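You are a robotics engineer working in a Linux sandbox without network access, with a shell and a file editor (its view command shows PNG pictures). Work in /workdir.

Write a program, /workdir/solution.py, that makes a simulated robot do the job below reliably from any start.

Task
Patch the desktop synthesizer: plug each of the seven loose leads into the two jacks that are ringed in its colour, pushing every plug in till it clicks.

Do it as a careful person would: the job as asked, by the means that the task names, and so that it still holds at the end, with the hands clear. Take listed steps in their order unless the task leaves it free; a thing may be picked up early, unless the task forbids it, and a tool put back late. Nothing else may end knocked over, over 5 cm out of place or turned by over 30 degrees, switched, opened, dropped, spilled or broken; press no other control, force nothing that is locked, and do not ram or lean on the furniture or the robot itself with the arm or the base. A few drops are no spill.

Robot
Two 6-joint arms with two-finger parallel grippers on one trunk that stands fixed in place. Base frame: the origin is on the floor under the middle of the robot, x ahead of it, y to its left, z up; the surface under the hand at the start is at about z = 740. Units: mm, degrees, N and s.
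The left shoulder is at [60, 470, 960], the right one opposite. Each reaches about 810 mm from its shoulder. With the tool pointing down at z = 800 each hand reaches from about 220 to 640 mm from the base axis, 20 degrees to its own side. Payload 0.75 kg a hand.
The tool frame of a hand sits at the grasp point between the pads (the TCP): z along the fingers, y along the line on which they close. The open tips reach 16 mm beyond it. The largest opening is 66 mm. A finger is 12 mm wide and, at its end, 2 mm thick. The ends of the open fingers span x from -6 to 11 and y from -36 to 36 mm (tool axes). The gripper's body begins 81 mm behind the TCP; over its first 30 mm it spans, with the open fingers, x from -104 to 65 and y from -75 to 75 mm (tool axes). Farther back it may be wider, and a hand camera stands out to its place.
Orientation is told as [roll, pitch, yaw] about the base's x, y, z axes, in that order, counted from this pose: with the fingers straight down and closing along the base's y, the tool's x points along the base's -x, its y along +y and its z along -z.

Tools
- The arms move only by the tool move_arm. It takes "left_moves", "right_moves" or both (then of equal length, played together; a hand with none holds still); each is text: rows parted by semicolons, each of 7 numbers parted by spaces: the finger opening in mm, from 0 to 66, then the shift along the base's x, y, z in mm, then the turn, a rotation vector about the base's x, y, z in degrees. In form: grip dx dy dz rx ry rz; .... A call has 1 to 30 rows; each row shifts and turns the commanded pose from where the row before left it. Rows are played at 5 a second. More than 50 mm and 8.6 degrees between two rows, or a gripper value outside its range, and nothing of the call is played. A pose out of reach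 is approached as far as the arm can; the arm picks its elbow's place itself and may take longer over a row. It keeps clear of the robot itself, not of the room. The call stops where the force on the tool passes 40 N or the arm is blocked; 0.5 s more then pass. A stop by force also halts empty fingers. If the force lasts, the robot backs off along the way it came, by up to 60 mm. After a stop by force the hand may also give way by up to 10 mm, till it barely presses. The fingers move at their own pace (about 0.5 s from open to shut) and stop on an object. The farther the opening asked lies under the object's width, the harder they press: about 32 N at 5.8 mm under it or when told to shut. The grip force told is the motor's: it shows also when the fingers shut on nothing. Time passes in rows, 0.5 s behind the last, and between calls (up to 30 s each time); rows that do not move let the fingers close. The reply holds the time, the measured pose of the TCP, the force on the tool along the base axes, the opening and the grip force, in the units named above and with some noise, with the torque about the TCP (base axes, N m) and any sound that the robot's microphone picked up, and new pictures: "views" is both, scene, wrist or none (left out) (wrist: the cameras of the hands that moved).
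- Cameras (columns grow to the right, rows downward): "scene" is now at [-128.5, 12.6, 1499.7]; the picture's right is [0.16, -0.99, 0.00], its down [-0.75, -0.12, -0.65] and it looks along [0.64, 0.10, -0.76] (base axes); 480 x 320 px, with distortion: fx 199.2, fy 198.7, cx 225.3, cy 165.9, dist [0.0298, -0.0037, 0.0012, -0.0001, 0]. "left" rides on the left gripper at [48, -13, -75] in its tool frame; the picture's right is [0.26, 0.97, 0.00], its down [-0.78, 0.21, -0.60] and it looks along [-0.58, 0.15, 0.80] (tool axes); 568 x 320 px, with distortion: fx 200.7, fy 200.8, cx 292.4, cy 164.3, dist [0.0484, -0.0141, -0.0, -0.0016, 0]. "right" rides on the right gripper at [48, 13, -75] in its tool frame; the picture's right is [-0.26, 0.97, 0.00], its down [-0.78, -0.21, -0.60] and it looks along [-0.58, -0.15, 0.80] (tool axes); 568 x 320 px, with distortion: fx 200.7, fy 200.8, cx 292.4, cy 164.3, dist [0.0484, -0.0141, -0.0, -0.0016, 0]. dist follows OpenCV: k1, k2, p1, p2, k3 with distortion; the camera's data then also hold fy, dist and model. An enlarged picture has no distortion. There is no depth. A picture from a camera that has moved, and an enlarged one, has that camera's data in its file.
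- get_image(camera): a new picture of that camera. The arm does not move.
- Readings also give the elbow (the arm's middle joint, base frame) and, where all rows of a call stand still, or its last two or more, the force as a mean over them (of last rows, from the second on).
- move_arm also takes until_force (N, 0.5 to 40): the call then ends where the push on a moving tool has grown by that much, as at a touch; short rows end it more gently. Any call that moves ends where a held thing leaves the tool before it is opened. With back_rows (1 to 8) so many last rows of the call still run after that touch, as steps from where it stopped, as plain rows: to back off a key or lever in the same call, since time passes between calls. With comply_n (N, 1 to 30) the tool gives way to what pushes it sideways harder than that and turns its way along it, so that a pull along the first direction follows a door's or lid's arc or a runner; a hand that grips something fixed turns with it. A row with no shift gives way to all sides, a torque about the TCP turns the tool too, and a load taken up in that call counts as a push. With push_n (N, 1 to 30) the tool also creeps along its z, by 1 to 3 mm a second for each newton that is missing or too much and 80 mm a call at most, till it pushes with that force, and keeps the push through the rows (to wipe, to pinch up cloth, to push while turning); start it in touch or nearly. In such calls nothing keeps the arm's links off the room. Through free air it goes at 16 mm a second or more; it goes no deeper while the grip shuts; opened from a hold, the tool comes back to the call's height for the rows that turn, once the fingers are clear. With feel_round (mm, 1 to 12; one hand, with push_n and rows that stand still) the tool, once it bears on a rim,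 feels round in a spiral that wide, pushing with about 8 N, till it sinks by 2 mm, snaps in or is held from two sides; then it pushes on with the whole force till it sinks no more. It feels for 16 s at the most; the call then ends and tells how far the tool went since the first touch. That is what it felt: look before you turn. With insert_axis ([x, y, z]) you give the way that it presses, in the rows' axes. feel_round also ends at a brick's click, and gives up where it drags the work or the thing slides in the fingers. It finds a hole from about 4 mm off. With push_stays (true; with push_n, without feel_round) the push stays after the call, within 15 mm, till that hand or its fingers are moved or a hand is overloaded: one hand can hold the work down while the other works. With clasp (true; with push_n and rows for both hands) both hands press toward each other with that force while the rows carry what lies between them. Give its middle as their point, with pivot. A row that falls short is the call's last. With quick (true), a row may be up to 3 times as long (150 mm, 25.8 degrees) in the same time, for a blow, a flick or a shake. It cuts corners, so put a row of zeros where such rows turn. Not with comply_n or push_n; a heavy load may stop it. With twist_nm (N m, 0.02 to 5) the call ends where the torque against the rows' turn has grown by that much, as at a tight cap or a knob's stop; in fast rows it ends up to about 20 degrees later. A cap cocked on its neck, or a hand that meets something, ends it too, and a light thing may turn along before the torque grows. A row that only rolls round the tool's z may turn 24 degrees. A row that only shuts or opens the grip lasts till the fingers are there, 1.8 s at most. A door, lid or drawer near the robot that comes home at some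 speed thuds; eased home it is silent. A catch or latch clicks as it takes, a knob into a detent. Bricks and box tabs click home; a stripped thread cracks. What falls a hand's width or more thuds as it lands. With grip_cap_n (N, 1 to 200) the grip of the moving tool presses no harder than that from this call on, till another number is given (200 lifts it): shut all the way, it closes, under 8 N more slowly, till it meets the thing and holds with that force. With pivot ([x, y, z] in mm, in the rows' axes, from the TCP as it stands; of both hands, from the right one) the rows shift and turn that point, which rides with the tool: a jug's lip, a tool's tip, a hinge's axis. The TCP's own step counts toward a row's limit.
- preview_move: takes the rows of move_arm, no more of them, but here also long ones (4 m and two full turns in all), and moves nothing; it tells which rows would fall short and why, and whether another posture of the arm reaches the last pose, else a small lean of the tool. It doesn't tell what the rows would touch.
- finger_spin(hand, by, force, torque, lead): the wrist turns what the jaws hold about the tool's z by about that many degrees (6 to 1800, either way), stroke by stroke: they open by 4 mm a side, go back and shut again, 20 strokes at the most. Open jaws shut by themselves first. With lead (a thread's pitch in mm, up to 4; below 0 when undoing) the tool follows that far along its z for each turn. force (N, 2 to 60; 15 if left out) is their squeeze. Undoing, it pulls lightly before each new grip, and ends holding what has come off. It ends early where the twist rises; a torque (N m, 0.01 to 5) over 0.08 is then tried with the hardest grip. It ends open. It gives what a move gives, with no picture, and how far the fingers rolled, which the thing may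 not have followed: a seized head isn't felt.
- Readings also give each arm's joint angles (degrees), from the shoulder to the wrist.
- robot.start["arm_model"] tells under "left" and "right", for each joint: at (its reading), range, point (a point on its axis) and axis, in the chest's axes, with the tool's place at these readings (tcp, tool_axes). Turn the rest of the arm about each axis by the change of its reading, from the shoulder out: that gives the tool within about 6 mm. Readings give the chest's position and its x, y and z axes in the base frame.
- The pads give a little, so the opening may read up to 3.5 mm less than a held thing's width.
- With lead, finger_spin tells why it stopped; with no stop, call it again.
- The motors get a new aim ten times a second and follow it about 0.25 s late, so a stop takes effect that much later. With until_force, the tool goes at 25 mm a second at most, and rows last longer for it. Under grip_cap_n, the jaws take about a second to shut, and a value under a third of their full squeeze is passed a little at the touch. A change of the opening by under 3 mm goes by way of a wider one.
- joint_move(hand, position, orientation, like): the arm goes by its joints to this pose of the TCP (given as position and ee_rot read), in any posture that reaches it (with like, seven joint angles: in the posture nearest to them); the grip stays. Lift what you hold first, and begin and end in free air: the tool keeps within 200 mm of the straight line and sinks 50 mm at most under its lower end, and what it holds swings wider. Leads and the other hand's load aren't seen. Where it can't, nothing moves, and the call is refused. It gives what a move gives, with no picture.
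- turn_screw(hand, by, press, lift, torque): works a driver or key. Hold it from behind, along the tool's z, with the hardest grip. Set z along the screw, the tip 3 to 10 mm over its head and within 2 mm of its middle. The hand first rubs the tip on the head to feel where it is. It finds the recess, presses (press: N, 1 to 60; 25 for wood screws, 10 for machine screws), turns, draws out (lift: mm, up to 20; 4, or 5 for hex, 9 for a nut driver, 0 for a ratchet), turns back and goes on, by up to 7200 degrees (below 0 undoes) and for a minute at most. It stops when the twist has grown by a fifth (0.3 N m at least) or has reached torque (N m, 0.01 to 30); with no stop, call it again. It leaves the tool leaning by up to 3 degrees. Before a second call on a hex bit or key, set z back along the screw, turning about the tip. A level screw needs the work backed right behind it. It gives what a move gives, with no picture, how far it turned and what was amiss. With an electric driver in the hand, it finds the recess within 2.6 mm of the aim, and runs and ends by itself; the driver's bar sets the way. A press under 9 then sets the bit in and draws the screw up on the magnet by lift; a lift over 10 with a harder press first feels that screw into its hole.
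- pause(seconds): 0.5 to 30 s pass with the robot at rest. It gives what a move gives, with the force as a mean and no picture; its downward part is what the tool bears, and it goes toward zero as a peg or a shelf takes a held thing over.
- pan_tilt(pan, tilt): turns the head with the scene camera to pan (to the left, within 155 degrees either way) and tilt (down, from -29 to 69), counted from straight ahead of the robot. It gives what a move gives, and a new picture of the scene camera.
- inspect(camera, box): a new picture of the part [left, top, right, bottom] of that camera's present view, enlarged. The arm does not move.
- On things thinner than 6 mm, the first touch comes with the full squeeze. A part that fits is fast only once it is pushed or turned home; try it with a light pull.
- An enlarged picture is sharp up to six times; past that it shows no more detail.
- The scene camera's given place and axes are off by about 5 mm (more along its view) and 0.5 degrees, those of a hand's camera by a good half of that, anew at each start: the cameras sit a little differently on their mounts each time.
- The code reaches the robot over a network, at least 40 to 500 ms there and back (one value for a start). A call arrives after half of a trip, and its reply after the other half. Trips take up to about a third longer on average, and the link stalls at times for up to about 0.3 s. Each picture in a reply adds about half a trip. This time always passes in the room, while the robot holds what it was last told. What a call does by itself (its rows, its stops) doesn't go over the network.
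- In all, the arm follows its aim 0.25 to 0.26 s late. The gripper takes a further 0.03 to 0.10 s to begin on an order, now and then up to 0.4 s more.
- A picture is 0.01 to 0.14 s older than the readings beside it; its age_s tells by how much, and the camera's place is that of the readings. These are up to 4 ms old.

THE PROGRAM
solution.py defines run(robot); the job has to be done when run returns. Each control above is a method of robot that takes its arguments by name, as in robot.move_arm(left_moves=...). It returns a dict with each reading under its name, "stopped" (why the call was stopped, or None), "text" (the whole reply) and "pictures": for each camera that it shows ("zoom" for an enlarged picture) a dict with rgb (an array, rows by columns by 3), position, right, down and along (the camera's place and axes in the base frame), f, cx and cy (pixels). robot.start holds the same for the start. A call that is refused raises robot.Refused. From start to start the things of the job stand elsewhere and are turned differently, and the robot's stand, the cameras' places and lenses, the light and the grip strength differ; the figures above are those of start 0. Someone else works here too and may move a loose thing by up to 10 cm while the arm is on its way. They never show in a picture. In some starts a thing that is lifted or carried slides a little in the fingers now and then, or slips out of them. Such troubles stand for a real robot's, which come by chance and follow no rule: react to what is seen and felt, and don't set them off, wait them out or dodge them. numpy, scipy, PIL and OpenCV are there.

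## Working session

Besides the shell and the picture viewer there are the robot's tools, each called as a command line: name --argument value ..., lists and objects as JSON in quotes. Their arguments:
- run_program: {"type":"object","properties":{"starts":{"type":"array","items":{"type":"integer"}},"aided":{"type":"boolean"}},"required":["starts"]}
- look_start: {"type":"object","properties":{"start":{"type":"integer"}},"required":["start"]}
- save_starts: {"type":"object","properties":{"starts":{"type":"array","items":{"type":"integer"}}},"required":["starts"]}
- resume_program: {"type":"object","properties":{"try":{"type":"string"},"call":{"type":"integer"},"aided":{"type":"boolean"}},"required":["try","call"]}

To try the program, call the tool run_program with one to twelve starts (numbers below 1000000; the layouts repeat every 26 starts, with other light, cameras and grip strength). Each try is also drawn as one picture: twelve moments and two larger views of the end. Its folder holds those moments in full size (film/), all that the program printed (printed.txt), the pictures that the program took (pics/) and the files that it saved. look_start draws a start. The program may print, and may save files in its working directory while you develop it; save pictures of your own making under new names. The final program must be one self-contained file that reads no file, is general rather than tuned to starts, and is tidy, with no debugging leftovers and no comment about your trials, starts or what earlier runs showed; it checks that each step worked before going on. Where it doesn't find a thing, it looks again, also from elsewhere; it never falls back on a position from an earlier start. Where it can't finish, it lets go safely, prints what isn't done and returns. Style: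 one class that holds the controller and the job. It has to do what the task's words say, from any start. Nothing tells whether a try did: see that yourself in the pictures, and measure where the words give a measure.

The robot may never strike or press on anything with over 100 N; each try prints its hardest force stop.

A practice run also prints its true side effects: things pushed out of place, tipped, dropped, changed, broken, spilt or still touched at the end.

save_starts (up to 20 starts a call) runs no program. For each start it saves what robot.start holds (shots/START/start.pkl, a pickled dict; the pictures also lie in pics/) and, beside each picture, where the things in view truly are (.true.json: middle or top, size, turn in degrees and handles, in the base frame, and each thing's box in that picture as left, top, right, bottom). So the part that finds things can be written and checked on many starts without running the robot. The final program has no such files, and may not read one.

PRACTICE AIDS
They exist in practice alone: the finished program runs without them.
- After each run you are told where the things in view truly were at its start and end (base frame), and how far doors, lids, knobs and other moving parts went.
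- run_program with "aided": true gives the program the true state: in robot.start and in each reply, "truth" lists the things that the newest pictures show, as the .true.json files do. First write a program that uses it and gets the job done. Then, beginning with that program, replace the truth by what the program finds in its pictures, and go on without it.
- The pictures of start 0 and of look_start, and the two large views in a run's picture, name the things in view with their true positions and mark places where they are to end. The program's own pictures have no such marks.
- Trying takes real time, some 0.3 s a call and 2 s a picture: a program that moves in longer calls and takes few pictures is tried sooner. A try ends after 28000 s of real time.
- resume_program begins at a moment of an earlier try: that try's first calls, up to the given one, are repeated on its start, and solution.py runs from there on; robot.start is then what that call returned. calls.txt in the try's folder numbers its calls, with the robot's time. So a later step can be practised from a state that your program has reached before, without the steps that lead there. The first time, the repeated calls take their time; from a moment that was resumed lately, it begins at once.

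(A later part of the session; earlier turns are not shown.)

```bash
cd /workdir; sed -n 1,420p src/c_see.py
```

```text
def unit(v):
    return v / np.maximum(norm(v), 1e-6)[..., None]


def hsv(rgb):
    rgb = np.asarray(rgb, np.float32)
    out = cv2.cvtColor(rgb.reshape(-1, 1, 3), cv2.COLOR_RGB2HSV).reshape(rgb.shape)
    return out[..., 0], out[..., 1], out[..., 2]


def table_colour(rgb, guess):
    """The commonest colour near the guess."""
    flat = rgb.reshape(-1, 3)[::7].astype(float)
    for tolerance in (8, 5, 4):
        near = flat[(unit(flat) @ unit(guess) > np.cos(np.radians(tolerance))) & (norm(flat) > 0.4 * norm(guess))]
        if len(near) > len(flat) / 20:
            guess = np.median(near, 0)
    return guess


def hue_window(hue, own, others):
    """One at the own hue, falling to zero about halfway to the nearest other hue on either side."""
    gaps = (np.array(others) - own) % 360
    offset = wrap(hue - own)
    return ramp(np.where(offset > 0, offset / min(gaps.min(), 75), -offset / min(360 - gaps.max(), 75)), 0.62, 0.36)


def lead_map(rgb, palette, name):
    """Three channels for a view of the table: the lead's colour, the grey of a pin, and how pale things are."""
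    cast = table_colour(rgb, palette['table']) / palette['table']
    hue, saturation, value = hsv(cv2.GaussianBlur(rgb.astype(np.float32), (0, 0), 0.7))
    known = {key: hsv(colour * cast) for key, colour in palette.items()}
    hues = {key: h - BOUNCE_HUE * (key in ('orange', 'yellow')) for key, (h, _, _) in known.items() if key != 'white'}
    grey = ramp(saturation / known['table'][1], 0.85, 0.6)
    light = value / known[name][2]
    if name == 'white':
        colour = ramp(saturation / known['table'][1], 0.75, 0.55) * ramp(light, 0.33, 0.47)
    else:
        least = 0.3 if name == 'orange' else 0.08
        colour = hue_window(hue, hues.pop(name), list(hues.values()))
        colour *= ramp(saturation / known[name][1], 0.35, 0.55) * ramp(light, least, 1.6 * least)
    return np.dstack([colour, grey, 1 - saturation / known['table'][1]]).astype(np.float32)


def patch(along, across):
    return np.array([[a, b, 0.] for a in along for b in across])


def plug_likeness(look, centres, yaws):
    """Scores lying plugs: a thick body with free sides, a cable at one end and a pin at the other."""
    def at(along, across, channel=0):
        return look(centres[:, None] + patch(along, across) @ np.swapaxes(turn(2, yaws), -1, -2))[..., channel]

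    length = (-10, -5, 0, 5, 10)
    body = at(length, (-3.5, 0, 3.5)).mean(1) ** 2 * (1 - at(length, (-10, 10)).mean(1))
    neck = at((-15, -18, -21), (0,)).mean(1) * (1 - at((-19, -22), (-7, 7)).mean(1))
    nose = (1 - at((19, 22), (-5, 5)).mean(1)) * (1 - 0.7 * at((31, 35), (-1.5, 1.5)).mean(1))
    pin = np.clip(1.5 * at((18, 20, 22), (0,), 1).mean(1) - at((19, 22), (-5, 5), 1).mean(1), 0, 1)
    cable = at((-25, -29, -33, -37), np.arange(-9, 9.1, 1.5)).reshape(len(centres), 4, -1)
    cable = np.minimum(1.5 * (cable.max(2) - cable.mean(2)), 1).mean(1)
    return body * nose * (0.4 + 0.6 * neck) * (0.4 + 0.6 * cable) * (0.5 + 0.5 * pin)


def find_plugs(maps, P):
    """Lying plugs in a 1 mm plan view of one colour: (score, middle of the body, heading of the pin), best first."""
    thick = cv2.GaussianBlur(maps[..., 0], (0, 0), 3)
    thick *= thick - cv2.GaussianBlur(maps[..., 0], (0, 0), 9) > 0.2
    seeds = P[::2, ::2][thick[::2, ::2] > 0.6]
    if not len(seeds):
        return []
    seeds = seeds[::len(seeds) // 900 + 1]
    centres, yaws = np.repeat(seeds, 36, 0), np.tile(np.arange(36) * 10., len(seeds))
    scores = plug_likeness(lambda Q: sample(maps, (Q - P[0, 0])[..., 1::-1]), centres, yaws)
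    found = []
    while scores.max() > 0.3:
        near = norm(centres - centres[scores.argmax()]) < 17
        weight = np.clip(scores - 0.85 * scores.max(), 0, None) * near * (abs(wrap(yaws - yaws[scores.argmax()])) < 45)
        found.append((scores.max(), weight @ centres / weight.sum(), bearing(weight @ heading(yaws))))
        scores[near] = 0
    return found


def climb(score, spread, counts):
    """The change with the best score, by random search under a Gaussian prior."""
    random, mean, covariance = np.random.default_rng(0), np.zeros(len(spread)), np.diag(spread ** 2)
    for count in counts:
        changes = random.multivariate_normal(mean, covariance, count)
        best = changes[np.argsort(0.5 * ((changes / spread) ** 2).sum(1) - score(changes))[:50]]
        mean, covariance = best.mean(0), np.cov(best.T) * 1.5 + np.diag((spread * 0.015) ** 2)
    return mean


def plug_rim(eye, middles, pins, swell, margin):
    """Points just inside and just outside the outline of plugs (rows) as seen from the eye."""
    along, radius, across, ahead = OUTLINE.T
    radius = radius + swell[:, None] * (radius > 5)
    centres = middles[:, None] + along[:, None] * pins[:, None]
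    sight = unit(centres - eye)
    side = unit(np.cross(pins[:, None], sight))
    onward = np.cross(sight, side) * ahead[:, None]
    bulge = abs((sight * pins[:, None]).sum(-1)) * np.sqrt(1 - across ** 2)
    rim = centres + radius[..., None] * (side * across[:, None] + onward * bulge[..., None])
    outward = np.where(ahead[:, None] == 0, side * across[:, None], onward)
    return rim - margin * outward, rim + margin * outward


def fit_plug(picture, colour, shown, axes, middle, spread):
    """Fits a plug's outline to a map of its colour, where that is not hidden.

    spread: along, across and up in mm, pitch and yaw in degrees. Gives its axes, its middle and the agreement.
    """
    def moved(changes):
        return axes @ turn(2, changes[..., 4]) @ turn(1, changes[..., 3]), middle + changes[..., :3] @ axes.T

    def agreement(changes):
        R, middles = moved(changes)
        inner, outer = (sample(image, project(picture, P))
                        for P in plug_rim(picture['position'], middles, R[..., 0], changes[:, 5], margin))
        weight = inner[..., 1] * outer[..., 1]
        return (weight * (inner[..., 0] - outer[..., 0])).sum(1), weight.sum(1)

    spread, found = np.r_[spread, 0.25], np.zeros(6)
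    for margin, counts in ((1.8, (2000, 1000, 500, 500)), (0.7, (500,) * 7)):
        blur = 0.7 * margin * picture['f'] / norm(middle - picture['position'])
        image = np.dstack([cv2.GaussianBlur(colour, (0, 0), blur), shown])
        narrow = np.minimum(spread, [1.5, 1.5, 4, 8, 4, 1]) if margin < 1 else spread
        found = found + climb(lambda changes: 3 * agreement(found + changes)[0], narrow, counts)
    (total,), (weight,) = agreement(found[None])
    return *moved(found), total / max(weight, 10) / 0.85


def plug_edges(eye):
    """The edges of a plug that show from an eye, in its own axes: points, directions, and body (0), pin (1) or tip (2)."""
    sides = np.roll(HEXAGON, -1, 0) - HEXAGON
    facing = unit(HEXAGON + sides / 2) @ eye > PLUG_RADIUS
    rows = []
    for k, (corner, side) in enumerate(zip(HEXAGON, sides)):
        if facing[k] or facing[k - 1]:
            rows += [(*corner + along * AHEAD, *AHEAD, 0) for along in np.arange(-10, 11.5, 1.5)]
        if facing[k] != (eye[0] > FRONT):
            rows += [(*corner + share * side + FRONT * AHEAD, *side / 6, 0) for share in np.linspace(0.12, 0.88, 7)]
    across = unit(np.cross(AHEAD, eye))
    end = TIP * AHEAD + TIP_RADIUS * unit(eye * [0, 1, 1]) * np.sign(TIP - eye[0])
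    rows += [(*along * AHEAD + radius * across, *AHEAD, 1) for along in range(18, 24) for radius in (-PIN_RADIUS, PIN_RADIUS)]
    rows += [(*end + aside * across, *across, 2) for aside in np.linspace(-0.3, 0.3, 7)]
    rows = np.array(rows)
    return rows[:, :3], rows[:, 3:6], rows[:, 6].astype(int)


def seek_edges(picture, images, axes, middle, reach):
    """A plug's edges that show within reach of where they are expected: points, kinds, normals and pixels."""
    points, directions, kinds = plug_edges((picture['position'] - middle) @ axes)
    uv, onward, core = (project(picture, middle + P @ axes.T)
                        for P in (points, points + 0.1 * directions, points * AHEAD - (directions[:, :1] == 0) * AHEAD))
    along = unit(onward - uv)
    normals = along[:, ::-1] * [1, -1]
    normals *= np.sign(((uv - core) * normals).sum(1))[:, None]
    steps = np.linspace(-1, 1, 41) * np.where(kinds == 2, 2.5, reach)[:, None] * picture['f'] / norm(middle - picture['position'])
    profiles = np.mean([sample(images, (uv + k * along)[:, None] + steps[..., None] * normals[:, None]) for k in (-1, 0, 1)], 0)
    slopes = np.gradient(profiles[..., :4], axis=1) / np.diff(steps)[:, :1, None]
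    strength = cv2.GaussianBlur(np.where(kinds[:, None] > 0, -100 * slopes[..., 3], norm(slopes[..., :3])), (9, 1), 1.5)
    peaks, heights = strength.argmax(1), strength.max(1)
    weights = np.clip(strength - 0.6 * heights[:, None], 1e-9, None) * (abs(np.arange(41) - peaks[:, None]) < 10)
    seen = uv + normals * ((weights * steps).sum(1) / weights.sum(1))[:, None]
    good = (heights > 2.5) & (abs(peaks - 20) < 17) & (profiles[..., 4].min(1) > 0.9)
    return points[good], kinds[good], normals[good], seen[good]


def gauge_plug(picture, pale, shown, axes, middle, spread):
    """The exact pose of a near plug from its edges: how many of them agree, its axes and its middle."""
    def moved(x):
        return axes @ turn(2, x[4]) @ turn(1, x[3]) @ turn(0, x[5]), middle + axes @ x[:3]

    def residuals(x):
        R, centre = moved(x)
        off = ((project(picture, centre + points @ R.T) - seen) * normals).sum(1)
        return np.r_[off / np.array([0.12, 0.2, 0.12])[kinds] * norm(middle - picture['position']) / picture['f'], x / spread]

    images, found = np.dstack([cv2.GaussianBlur(picture['rgb'].astype(np.float32), (0, 0), 0.6), pale, shown]), np.zeros(6)
    limit = 2.5 * np.maximum(spread, 1)
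    for reach in (1.4, 1., 0.7):
        points, kinds, normals, seen = seek_edges(picture, images, *moved(found), reach)
        fit = least_squares(residuals, found, bounds=(-limit, limit), loss='cauchy', f_scale=1.5 + 6 * (reach > 1), max_nfev=12)
        found = fit.x
    return np.exp(-fit.fun[:-6] ** 2 / 2).sum(), *moved(found)


def match_plug(picture, pale, shown, axes, middle, pitch):
    """The best gauging of a plug whose roll is unknown and whose pitch is known only to so many degrees."""
    return max((gauge_plug(picture, pale, shown, axes @ turn(1, tilt) @ turn(0, roll), middle, (3, 2, 4, pitch, 3, 20))
                for roll in range(-20, 40, 10) for tilt in (0, pitch, 2 * pitch)), key=lambda fit: fit[0])


def finger_mask(picture, fingers):
    """One where a picture is not covered by these fingers (sets of corners)."""
    shown = np.ones(picture['rgb'].shape[:2], np.float32)
    for corners in fingers:
        hull = cv2.convexHull(np.round(project(picture, corners)).astype(np.int32))
        cv2.fillConvexPoly(shown, hull, 0)
        cv2.polylines(shown, [hull], True, 0, int(2 * picture['f'] / norm(corners[0] - picture['position'])) + 1)
    return shown


def find_grid(pictures):
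    """The pose of the field of jacks, as bright discs on a dark panel."""
    step, pad = 2., 70
    P = plan_grid(WORKSPACE[0], WORKSPACE[1], step, TABLE + PANEL_HEIGHT)
    radius = np.hypot(*np.mgrid[-9:10, -9:10]) * step
    inner, outer = radius < RING - 1, (radius > RING + 1) & (radius < RING + 5)
    discs = cv2.filter2D(np.log(plan_view(pictures, P).max(2) + 20), -1, inner / inner.sum() - outer / outer.sum())
    rows, columns = discs.shape
    discs = np.pad(np.clip(discs, -1, 0.5), pad)
    best = (-np.inf, None)
    for yaw in np.arange(-45, 45.1, 1.5):
        offsets = np.round(JACKS @ turn(2, yaw).T / step).astype(int) + pad
        score = sum(discs[i:i + rows, j:j + columns] for i, j, _ in offsets)
        if score.max() > best[0]:
            best = (score.max(), (turn(2, yaw), P[np.unravel_index(score.argmax(), score.shape)]))
    return best[1]


def ring_maps(rgb, palette):
    """For a view of the panel: a map of each ring colour and of the dark ground."""
    hue, saturation, value = hsv(cv2.GaussianBlur(rgb.astype(np.float32), (0, 0), 0.7))
    known = {name: hsv(colour) for name, colour in palette.items() if name != 'table'}
    light = value / np.median([v for _, _, v in known.values()])
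    maps = {'dark': ramp(light, 0.55, 0.4) * ramp(saturation, 0.55, 0.4)}
    for name, (h, s, _) in known.items():
        if name == 'white':
            maps[name] = ramp(saturation, 0.42, 0.3) * ramp(light, 0.42, 0.6)
        else:
            others = [other[0] for key, other in known.items() if key not in (name, 'white')]
            maps[name] = hue_window(hue, h, others) * ramp(saturation / s, 0.45, 0.65) * ramp(light, 0.12, 0.22)
    return {name: m.astype(np.float32) for name, m in maps.items()}


def nudged(pose, change, pivot):
    """A pose after shifts and turns (six numbers each) about a pivot."""
    R = rotmat(change[..., 3:])
    return R @ pose[0], R @ (pose[1] - pivot) + pivot + change[..., :3]


def seek_rings(picture, maps, rings, pose, pivot, spread):
    """A rough pose of the panel by random search about a guess."""
    names = list(maps)
    stack = np.stack([np.pad(maps[name], 1, constant_values=0.6 if name == 'dark' else 0.3) for name in names])
    points = np.vstack([JACKS[jack] + circle(r, 8) for jack in rings for r in (RING - 3, RING + 2.3)])
    layers = np.repeat([names.index(key) for name in rings.values() for key in (name, 'dark')], 8)
    weights = np.tile(np.repeat([1, 0.3], 8), len(rings))

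    def score(changes):
        R, t = nudged(pose, changes, pivot)
        uv = project(picture, points @ np.swapaxes(R, 1, 2) + t[:, None])
        u, v = (np.clip(uv[..., k] + 1.5, 0, stack.shape[2 - k] - 1).astype(int) for k in (0, 1))
        return stack[layers, v, u] @ weights

    return nudged(pose, climb(score, spread, (2500, 2000) + (600,) * 7), pivot)


def ring_edges(picture, maps, rings, pose, reach):
    """Where the rings' outer edges show: their jacks, outward directions and pixels."""
    value, outward = picture['rgb'].max(2).astype(np.float32), circle(1, 48)
    radii, found = RING + np.linspace(-reach - 0.8, reach + 0.8, 41), []
    for jack, name in rings.items():
        uv = project(picture, (JACKS[jack] + outward[:, None] * radii[:, None]) @ pose[0].T + pose[1])
        inside, dark = sample(maps[name], uv), sample(maps['dark'], uv)
        fall = cv2.GaussianBlur(-np.diff(sample(value, uv)), (7, 1), 1.5)
        for k in np.flatnonzero(in_view(picture, uv).all(1)):
            m = fall[k, 4:-4].argmax() + 4
            if min(inside[k, :m].max(), dark[k, m + 1:].max()) > 0.7 and fall[k, m] > 0:
                weight = np.clip(fall[k, m - 4:m + 5] - 0.4 * fall[k, m], 0, None)
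                at = m + 0.5 + weight @ np.arange(-4, 5) / weight.sum()
                found.append([*JACKS[jack], *outward[k], *(np.interp(at, np.arange(41), side) for side in uv[k].T)])
    return np.split(np.array(found).reshape(-1, 8), [3, 6], 1)


def fit_rings(picture, maps, rings, pose, pivot, spread):
    """The exact pose of the panel from its rings' edges, and how many edge points agree with it."""
    limit = np.r_[4 * spread, 2]
    for reach in (2.5, 1.2):
        centres, outward, seen = ring_edges(picture, maps, rings, pose, reach)
        if len(seen) < 25:
            return pose, 0
        ahead, behind = (project(picture, (centres + RING * outward + side * np.cross(UP, outward)) @ pose[0].T + pose[1])
                         for side in (0.1, -0.1))
        normals = unit(ahead - behind)[:, ::-1] * [1, -1]

        def residuals(x):
            R, t = nudged(pose, x[:6], pivot)
            off = project(picture, (centres + (RING + x[6]) * outward) @ R.T + t) - seen
            return np.r_[(off * normals).sum(1), 0.5 * x[:6] / spread, 2 * x[6]]

        fit = least_squares(residuals, np.zeros(7), bounds=(-limit, limit), loss='cauchy', f_scale=0.7, max_nfev=20)
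        pose = nudged(pose, fit.x[:6], pivot)
    return pose, int((abs(fit.fun[:-7]) < 1).sum())


def hole_shows(pictures, centre):
    """Whether a jack shows empty: a black hole in a grey nut."""
    hole = plan_view(pictures, plan_grid(centre - 1.5, centre + 1.6, 0.5, centre[2])).max(2).min()
    _, saturation, value = hsv(np.median(plan_view(pictures, centre + circle(3.4, 16)[None]), (0, 1)))
    return hole < 0.2 * value and saturation < 0.4


def sight_finger(picture, corners):
    """The direction in which a dark fingertip's upper corner truly shows, or None if it does not stand out."""
    half = int(0.07 * picture['f'])
    outline = project(picture, corners)
    corner = np.round(outline[2])
    drawn = np.zeros((2 * half + 1,) * 2, np.uint8)
    cv2.fillConvexPoly(drawn, cv2.convexHull(np.round((outline - corner + half) * 16).astype(np.int32)), 255, cv2.LINE_AA, 4)
    window = cv2.getRectSubPix(picture['rgb'].max(2).astype(np.float32), (4 * half + 1,) * 2, tuple(corner))
    low, high = np.percentile(window, (8, 70))
    dark = ramp((window - low) / max(high - low, 1), 0.7, 0.3).astype(np.float32)
    likeness = cv2.matchTemplate(dark, drawn.astype(np.float32), cv2.TM_CCOEFF_NORMED)
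    if likeness.max() < 0.97:
        return None
    weight = np.clip(likeness - likeness.max() + 0.02, 0, None)
    u, v = outline[2] + (np.indices(weight.shape)[::-1] * weight).sum((1, 2)) / weight.sum() - half
    return camera_axes(picture) @ unit(np.array([u - picture['cx'], v - picture['cy'], picture['f']]))
```

```bash
cd /workdir; sed -n 1,380p src/d_job.py
```

```text
class Patcher:
    """Drives the two arms and plugs the leads into the synthesizer."""

    def __init__(self, robot):
        self.robot = robot
        self.state, self.poses = {}, {}
        self.take(robot.start)
        self.scene, self.lens = None, robot.start['pictures']
        self.aim = dict(self.poses)
        self.side = {hand: np.zeros(6) for hand in HANDS}
        self.gap = dict.fromkeys(HANDS, 66.)
        self.eye, self.cast = {}, {}
        self.sightings = {hand: np.c_[0.02 * np.eye(3), np.zeros(3)] for hand in HANDS}
        for hand in HANDS:
            if hand not in self.lens: continue  #D
            picture, (p, R) = self.lens[hand], self.poses[hand]
            self.eye[hand] = R.T @ camera_axes(picture), (picture['position'] - p) @ R
        self.panel, self.rings, self.palette = None, {}, {}
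        self.seated, self.last_seen, self.ground = set(), {}, None
        self.socket, self.hole = None, None
        self.offset = {hand: np.zeros(3) for hand in HANDS}
        self.mishaps = []
        self.busy, self.held, self.facets, self.taken = None, None, None, None

    # Moving.

    def take(self, reply):
        self.state.update(reply)
        for hand in HANDS:
            if hand + '_position' in reply:
                R = Rotation.from_euler('xyz', reply[hand + '_ee_rot'], degrees=True).as_matrix()
                self.poses[hand] = np.array(reply[hand + '_position'], float), R @ TOOL_DOWN
        return reply

    def call(self, tool, **arguments):
        return self.take(getattr(self.robot, tool)(**arguments))

    def joints(self, hand):
        return inverse(hand, *self.poses[hand])

    def neutral(self, hand):
        """The command under which the hand stays where it is without pushing."""
        q = self.joints(hand)
        return forward(hand, q + sag(q))

    def command(self, hand, poses, gap=None, touch=False):
        """Plays commanded poses as rows; a stop is a trouble unless a touch is expected."""
        self.gap[hand] = self.gap[hand] if gap is None else gap
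        rows = []
        for p, R in poses:
            shift, spin = p - self.aim[hand][0], rotvec(R @ self.aim[hand][1].T)
            count = int(max(norm(shift) / 49.9, norm(spin) / 8.55)) + 1
            rows += [' '.join(f'{value:.4f}' for value in (self.gap[hand], *shift / count, *spin / count))] * count
            self.aim[hand] = p, R
        for k in range(0, len(rows), 30):
            reply = self.call('move_arm', **{hand + '_moves': '; '.join(rows[k:k + 30])})
            if reply['stopped']:
                self.aim[hand] = self.neutral(hand)
                say('   STOP', reply['stopped'][:90])  #D
                if touch:
                    break
                raise Trouble(reply['stopped'])
        return reply

    def follow(self, hand, path, gap=None, speed=45., ease=1.67, trim=0., touch=False, tolerance=25.):
        """Follows a joint path, making up for the joints' sag and friction, and checks that the hand has got there."""
        poses, last = [], path[0]
        for q in paced(hand, path, speed, ease):
            moving = abs(q - last) > 0.03
            self.side[hand], last = np.where(moving, np.sign(q - last), self.side[hand]), np.where(moving, q, last)
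            poses.append(forward(hand, q + sag(q) + self.side[hand] * FRICTION + trim))
        reply = self.command(hand, poses, gap, touch)
        say('    miss', self.poses[hand][0] - forward(hand, path[-1])[0], self.joints(hand), self.state[hand + '_ft_force'])  #D
        if norm(self.poses[hand][0] - forward(hand, path[-1])[0]) > tolerance:
            say('TEXT', reply['text'][:300].replace('\n', ' | '))  #D
            self.aim[hand] = self.neutral(hand)
            raise Trouble('the hand is held back')

    def trim(self, hand):
        """By how much more than foreseen the joints trail their command; true while the hand is free."""
        q = self.joints(hand)
        return np.clip(wrap(inverse(hand, *self.aim[hand]) - q - sag(q) - self.side[hand] * FRICTION), -TRIM, TRIM)

    def line(self, hand, p, R=None, **options):
        """Moves the tool straight to a pose."""
        start, axes = self.poses[hand]
        t = np.linspace(0, 1, 25)[:, None]
        spin = np.zeros(3) if R is None else rotvec(R @ axes.T)
        path = inverse(hand, start + (p - start) * t, rotmat(spin * t) @ axes)
        self.follow(hand, np.unwrap(path, period=360, axis=0), **options)

    def press(self, hand, p, R, force, trim, rows=5):
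        """Eases the tool to a pose while a force builds up at the held plug's tip."""
        q = inverse(hand, p, R)
        places, axes = forward(hand, q + np.vstack([np.zeros(6), 0.01 * np.eye(6)]))
        tips = places + axes @ (self.held[1] + TIP * self.held[0][:, 0])
        torques = np.degrees(tips[1:] - tips[0]) / 10 @ force
        self.side[hand] = np.where(abs(torques) > STIFFNESS * np.radians(FRICTION) / 2, np.sign(torques), self.side[hand])
        goal = q + sag(q) + self.side[hand] * FRICTION + trim + np.degrees(torques / STIFFNESS)
        path = np.linspace(inverse(hand, *self.aim[hand]), goal, rows + 1)[1:]
        return self.command(hand, zip(*forward(hand, path)))

    def carry(self, hand, stations, wrist, **options):
        """Takes the held plug's middle through stations while the wrist turns; each station has its share of that turn."""
        (p, R), now = self.poses[hand], self.joints(hand)[3:]
        knots = np.array([[*p + R @ self.held[1], 0]] + [[*point, share] for point, share in stations])
        dense = np.vstack([np.linspace(a, b, 20) for a, b in zip(knots, knots[1:])])
        self.follow(hand, steer(hand, self.held[1], dense[:, :3], now + (wrist - now) * dense[:, 3:]), **options)

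    def swing(self, hand, p, R):
        """Goes by the joints to a pose in free air."""
        q = inverse(hand, p, R)
        try:
            reply = self.call('joint_move', hand=hand, position=p.tolist(), like=np.insert(q * JOINT_SIGNS[hand], 2, 0).tolist(),
                              orientation=Rotation.from_matrix(R @ TOOL_DOWN).as_euler('xyz', degrees=True).tolist())
        except self.robot.Refused:
            now, t = self.joints(hand), np.linspace(0, 1, 40)[:, None]
            start = self.poses[hand][0]
            say('REFUSED')  #D
            return self.follow(hand, steer(hand, np.zeros(3), start + (p - start) * t, now[3:] + (q - now)[3:] * t))
        self.aim[hand] = self.neutral(hand) if reply['stopped'] else (p, R)
        if reply['stopped']:
            raise Trouble(reply['stopped'])

    def park(self, hand):
        self.swing(hand, np.array([360., SHOULDER[hand][1], 1040.]), tool_axes(0., 10., 0.))

    def grip(self, hand, gap):
        """Sets the fingers with the arm at ease; a stop by force halts them, so they get a second go."""
        for _ in range(2):
            if not self.command(hand, [self.neutral(hand)] * 2, gap, touch=True)['stopped']:
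                break

    def withdraw(self):
        """The hand at work lets go, backs out along its fingers, rises and parks."""
        hand, self.held = self.busy, None
        if hand:
            if self.gap[hand] < 17:
                self.grip(hand, 17.)
            (p, R), wrist = self.poses[hand], self.joints(hand)[3:]
            if p[2] < 890:
                back = p + unit(UP - R[:, 2]) * 60
                path = np.vstack([np.linspace(p, back, 10), np.linspace(back, [*back[:2], 980.], 10)])
                self.follow(hand, steer(hand, np.zeros(3), path, np.tile(wrist, (20, 1))), speed=35.)
            self.park(hand)
        self.busy = None

    # Seeing.

    def enlarge(self, camera, corner, size):
        box = np.r_[corner, corner + size].astype(int).tolist()
        return dict(self.robot.inspect(camera=camera, box=box)['pictures']['zoom'])

    def zoom(self, hand, points):
        """An enlarged picture of these points from a hand's camera."""
        (p, R), (axes, eye) = self.poses[hand], self.eye[hand]
        lens = self.lens[hand]
        size, uv = np.array(lens['rgb'].shape[1::-1]), pixels(lens, ((points - p) @ R - eye) @ axes)
        half = size * np.clip((np.ptp(uv, axis=0) / size).max(), 0.2, 0.98) / 2
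        picture = self.enlarge(hand, np.clip((uv.min(0) + uv.max(0)) / 2, half, size - half) - half, 2 * half)
        R = camera_axes(picture) @ axes.T
        self.poses[hand] = picture['position'] - R @ eye, R
        return picture

    def mount(self, hand):
        """How far the hand's camera sits from its given place, in tool axes."""
        return np.linalg.solve(self.sightings[hand][:, :3], self.sightings[hand][:, 3])

    def sight_fingers(self, hand, picture):
        """Learns about the camera's mount from where the open fingertips show."""
        p, R = self.poses[hand]
        for finger in finger_points(self.gap[hand]):
            ray = sight_finger(picture, p + finger[:12] @ R.T)
            if ray is not None:
                across = np.eye(3) - np.outer(ray @ R, ray @ R)
                self.sightings[hand] += np.c_[across, across @ (finger[2] - (picture['position'] - p) @ R)]

    def calibrate(self, hand):
        """Looks at the hand's own fingertips, half open and nearly shut."""
        for gap in (50., 20.):
            self.grip(hand, gap)
            p, R = self.poses[hand]
            self.sight_fingers(hand, self.zoom(hand, p + finger_points(gap + 28)[:, 2] @ R.T))
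        say('mount', hand, self.mount(hand))  #D

    def placed(self, hand, picture):
        return {**picture, 'position': picture['position'] + self.poses[hand][1] @ self.mount(hand)}

    def fingers(self, hand, sections):
        """Corners of the fingers' outer sections, the finger on the camera's side first."""
        p, R = self.poses[hand]
        points = finger_points(self.state[hand + '_finger_gap'])[:, :4 * sections]
        return p + points[::-1 if self.eye[hand][1][1] > 0 else 1] @ R.T

    def colours(self, hand):
        return {name: colour * self.cast[hand] for name, colour in self.palette.items()}

    def survey(self, low, high):
        """Enlarged pictures from the head that cover a part of the table."""
        uv = project(self.scene, np.array([[x, y, TABLE] for x in (low[0], high[0]) for y in (low[1], high[1])]))
        size, tile = np.array(self.scene['rgb'].shape[1::-1]), np.array([96, 64])
        first, last = np.clip(uv.min(0), 0, size - tile), np.clip(uv.max(0) - tile, 0, size - tile)
        counts = np.ceil(np.maximum(last - first, 0) / (tile - 3)).astype(int) + 1
        corners = itertools.product(*(np.linspace(a, b, n) if n > 1 else [(a + b) / 2] for a, b, n in zip(first, last, counts)))
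        return [self.enlarge('scene', corner, tile) for corner in corners]

    def jack(self, index, panel=None):
        axes, origin = panel or self.panel
        return origin + JACKS[index] @ axes.T

    def front_zone(self):
        return np.maximum(self.panel[1][:2] - [260, 380], WORKSPACE[0]), self.panel[1][:2] + [90, 380]

    def read_panel(self):
        """Finds the synthesizer and the colours of its rings; tells whether each colour has two."""
        self.panel = find_grid([self.scene])
        self.panel = find_grid(pictures := self.survey(*self.front_zone()))
        colours = np.median(plan_view(pictures, self.jack(slice(None))[:, None] + circle(8.5, 24)), 1)
        hues, saturations, values = hsv(colours / np.maximum(colours[colours.min(1).argmax()], 1))
        self.rings = {jack: 'white' if saturations[jack] < 0.25 else min(HUES, key=lambda name: abs(wrap(hues[jack] - HUES[name])))
                      for jack in range(len(JACKS)) if values[jack] > 0.4}
        self.palette = {name: colours[self.jacks_of(name)].mean(0) for name in set(self.rings.values())}
        x, y = self.panel[1][:2]
        self.palette['table'] = np.median(plan_view(pictures, plan_grid((x - 125, y - 300), (x - 75, y + 300), 4., TABLE)), (0, 1))
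        for hand in HANDS:
            self.cast[hand] = table_colour(self.lens[hand]['rgb'], self.palette['table']) / self.palette['table']
        say('panel', self.panel[1], bearing(self.panel[0][:, 0]), self.rings)  #D
        return all(len(self.jacks_of(name)) == 2 for name in LEADS)

    def track_panel(self):
        """Renews the synthesizer's pose, as it slides easily, and checks that no plug has come out again.
        Gives pictures of it and of the table in front."""
        for reach in (5., 45.):
            low, high = self.front_zone()
            pictures, pivot = self.survey(low, high + [2 * reach, 0]), self.panel[1]
            picture, spread = overhead(pictures, pivot, 150 + 2.5 * reach), np.array([reach, reach, 0.01, 0.01, 0.01, reach / 4])
            maps = ring_maps(picture['rgb'], self.palette)
            panel = seek_rings(picture, maps, self.rings, self.panel, pivot, spread)
            panel, count = fit_rings(picture, maps, self.rings, panel, pivot, spread)
            say('  track', panel[1] - pivot, rotvec(panel[0] @ self.panel[0].T), count)  #D
            if count > 120:
                self.panel = panel
                say('  EMPTY', [jack for jack in self.seated if hole_shows(pictures, self.jack(jack))])  #D
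                self.seated = {jack for jack in self.seated if not hole_shows(pictures, self.jack(jack))}
                break
        return pictures

    def read_ground(self, pictures):
        """Maps where these pictures show the table bare."""
        P = plan_grid(*WORKSPACE, 2., TABLE + 4)
        view = plan_view(pictures, P)
        wood = table_colour(view, self.palette['table'])
        likeness = np.degrees(np.arccos(np.clip(unit(view) @ unit(wood), -1, 1)))
        self.ground = P, (ramp(likeness, 6, 4) * ramp(norm(view) / norm(wood), 0.55, 0.7)).astype(np.float32)

    def jacks_of(self, name):
        return [jack for jack, ring in self.rings.items() if ring == name]

    def open_jacks(self, name):
        return [jack for jack in self.jacks_of(name) if jack not in self.seated]

    def plausible(self, name, middle, eye):
        """Whether a loose plug of this lead can lie here: not behind the synthesizer's outline, and within its cable's reach."""
        axes, origin = self.panel
        u, v, _ = (middle + (eye - middle) * (origin[2] - middle[2]) / (eye[2] - middle[2]) - origin) @ axes
        return not (-49 < u < 100 and abs(v) < 150) and all(
            norm(middle - self.jack(jack)) < 350 for jack in self.seated.intersection(self.jacks_of(name)))

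    def loose_plugs(self, pictures, zone, name, palette=None, least_score=0.5):
        """The lead's plugs that lie on this part of the table."""
        P = plan_grid(*zone, 1., TABLE + PLUG_RADIUS)
        found = [candidate for candidate in find_plugs(lead_map(plan_view(pictures, P), palette or self.palette, name), P)
                 if self.plausible(name, candidate[1], pictures[0]['position'])]
        say('  seen', name, [(round(s, 2), m.round(), round(yaw)) for s, m, yaw in found])  #D
        return [Plug(middle, yaw) for score, middle, yaw in found if score > least_score][:len(self.open_jacks(name))]

    def scan(self, name):
        """Looks for a lead's plugs with the hands' cameras, from several places above the table."""
        for hand, (x, y) in itertools.product(HANDS, ((280., 220.), (430., 330.))):
            self.busy = hand
            self.swing(hand, np.array([x, np.copysign(y, SHOULDER[hand][1]), 950.]), TOOL_DOWN)
            self.grip(hand, 66.)
            size = np.array(self.lens[hand]['rgb'].shape[1::-1]) // 2
            pictures = [self.placed(hand, self.enlarge(hand, size * corner, size)) for corner in np.ndindex(2, 2)]
            draw_plan(pictures, *WORKSPACE)  #D
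            self.withdraw()
            if plugs := self.loose_plugs(pictures, WORKSPACE, name, self.colours(hand)):
                return [Plug(plug.middle - self.offset[hand], plug.yaw) for plug in plugs]

    def find_lead(self, name, doubt):
        """The lead's loose plugs: looked for where they were last seen or before the synthesizer, then on the whole table,
        then, and also in doubt, from elsewhere."""
        doubt = doubt or (PEEK and name == 'white' and name in self.last_seen)  #D
        pictures, zone = self.track_panel(), self.front_zone()
        draw_plan(pictures, *zone)  #D
        if name in self.last_seen:
            zone = np.clip(self.last_seen.pop(name)[:2] + [[-95, -150], [95, 150]], *WORKSPACE)
            pictures += self.survey(*zone)
        plugs = self.loose_plugs(pictures, zone, name)
        if len(plugs) < len(self.open_jacks(name)):
            pictures = self.survey(*WORKSPACE)
            plugs = self.loose_plugs(pictures, WORKSPACE, name)
        self.read_ground(pictures)
        if doubt or not plugs:
            plugs = self.scan(name) or plugs or self.loose_plugs(pictures, WORKSPACE, name, least_score=0.33)
        return plugs

    def spot_plug(self, hand, name, plug, grasp, reach):
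        """The lying plug as the hand's camera sees it, within reach of where it is expected, and the grasp that takes it
        with the least turn of the hand."""
        (p, R), facing = self.poses[hand], plug.yaw + grasp[3]
        picture = self.zoom(hand, np.vstack([plug.middle + circle(reach + 32, 8), p + finger_points(self.gap[hand] + 28)[:, 2] @ R.T]))
        note('spot', picture=picture, hand=hand, name=name, plug=tuple(plug), reach=reach, pose=(p, R), gap=self.gap[hand], mount=self.mount(hand), palette=self.colours(hand))  #D
        self.sight_fingers(hand, picture)
        picture = self.placed(hand, picture)
        self.cast[hand] = table_colour(picture['rgb'], self.colours(hand)['table']) / self.palette['table']
        maps = lead_map(picture['rgb'], self.colours(hand), name)
        if reach > 10:
            P = plan_grid(plug.middle - reach - 45, plug.middle + reach + 45, 1., plug.middle[2])
            found = [Plug(middle, yaw) for _, middle, yaw in find_plugs(sample(maps, project(picture, P)), P)
                     if norm(middle - plug.middle) < reach and abs(wrap(yaw - plug.yaw)) < 30]
            if not found:
                draw(picture, plug.middle, lying(plug.yaw))  #D
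                raise Trouble('the plug is not where it was seen')
            plug = min(found, key=lambda other: norm(other.middle - plug.middle))
        shown = finger_mask(picture, self.fingers(hand, 4))
        axes, middle, agreement = fit_plug(picture, maps[..., 0], shown, lying(plug.yaw), plug.middle, (6, 6, 8, 12, 5))
        say('   spot', middle, bearing(axes[:, 0]), 'pitch', -np.degrees(axes[2, 0]), 'agree', agreement, 'mount', self.mount(hand))  #D
        draw(picture, middle, axes)  #D
        if agreement < 0.35:
            raise Trouble('the plug does not show clearly')
        if reach <= 10:
            count, facets, exact = match_plug(picture, maps[..., 2], shown, lying(bearing(axes[:, 0])), middle, 12)
            say('   exact', (exact - middle) @ axes, 'pitch', -np.degrees(facets[2, 0]), 'count', round(count))  #D
            if count > 30:
                axes, middle = facets, exact
        yaw, skew = bearing(axes[:, 0]), max(abs(grasp[3]), 8)
        return Plug(middle, yaw), np.r_[grasp[:3], np.clip(wrap(facing - yaw), -skew, skew)]

    def spot_held(self, hand, name, picture):
        """Measures where the plug sits between the fingers; an earlier measure stands unless the picture shows a slip."""
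        p, R = self.poses[hand]
        axes, middle = R @ self.held[0], p + R @ self.held[1]
        maps, shown = lead_map(picture['rgb'], self.colours(hand), name), finger_mask(picture, self.fingers(hand, 3)[:1])
        note('held', picture=picture, hand=hand, name=name, pose=(p, R), held=self.held, facets=self.facets, gap=self.state[hand + '_finger_gap'], palettes=[self.colours(hand)])  #D
        pale, pitch, needed = maps[..., 2], 12, 36
        if self.facets is not None:
            pale, pitch = 0 * pale, 4
            needed = max(needed, 14 + gauge_plug(picture, pale, shown, R @ self.facets, middle, (0.4, 0.2, 0.2, 0.5, 0.5, 4))[0])
        _, rough, _ = fit_plug(picture, maps[..., 0], shown, axes, middle, (5, 2, 2, 5, 2))
        count, facets, middle = match_plug(picture, pale, shown, axes, rough, pitch)
        shift = ((middle - p) @ R - self.held[1]) @ self.held[0]
        say('   held', shift, 'pitch', -np.degrees(facets[:, 0] @ axes[:, 2]), 'count', round(count), 'needed', round(needed), 'angle', np.degrees(np.arccos(facets[:, 0] @ R[:, 2])), 'SLIP' * int(count > needed and self.facets is not None))  #D
        if count > needed and (abs(shift) < [12, 4, 6]).all():
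            up = unit(np.cross(facets[:, 0], axes[:, 1]))
            self.held = R.T @ np.c_[facets[:, 0], np.cross(up, facets[:, 0]), up], (middle - p) @ R
            self.facets = R.T @ facets
        if self.facets is not None:  #D
            draw_edges(picture, p + R @ self.held[1], R @ self.facets)  #D

    def spot_panel(self, hand, jack, panel, spread):
        """The panel's pose as the hand's camera sees it, and the picture, which also shows what is over the jack."""
        pivot = self.jack(jack, panel)
        picture = self.zoom(hand, np.vstack([pivot + circle(45 + 2.5 * spread[0], 8), pivot + UP * (62 + spread[0])]))
        picture = self.placed(hand, picture)
        note('panel', picture=picture, hand=hand, jack=jack, panel=panel, spread=spread, palette=self.colours(hand), seated=set(self.seated), rings=self.rings)  #D
        maps = ring_maps(picture['rgb'], self.colours(hand))
        spread = np.repeat(spread, 3)
        panel = seek_rings(picture, maps, self.rings, panel, pivot, spread)
        panel, count = fit_rings(picture, maps, self.rings, panel, pivot, spread)
        say('   panel', hand, self.jack(jack, panel) - pivot, rotvec(panel[0] @ self.panel[0].T), 'count', count)  #D
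        draw_rings(picture, panel)  #D
        if count < 40:
            raise Trouble('the rings do not show clearly')
        return panel, picture

    # Planning.
```

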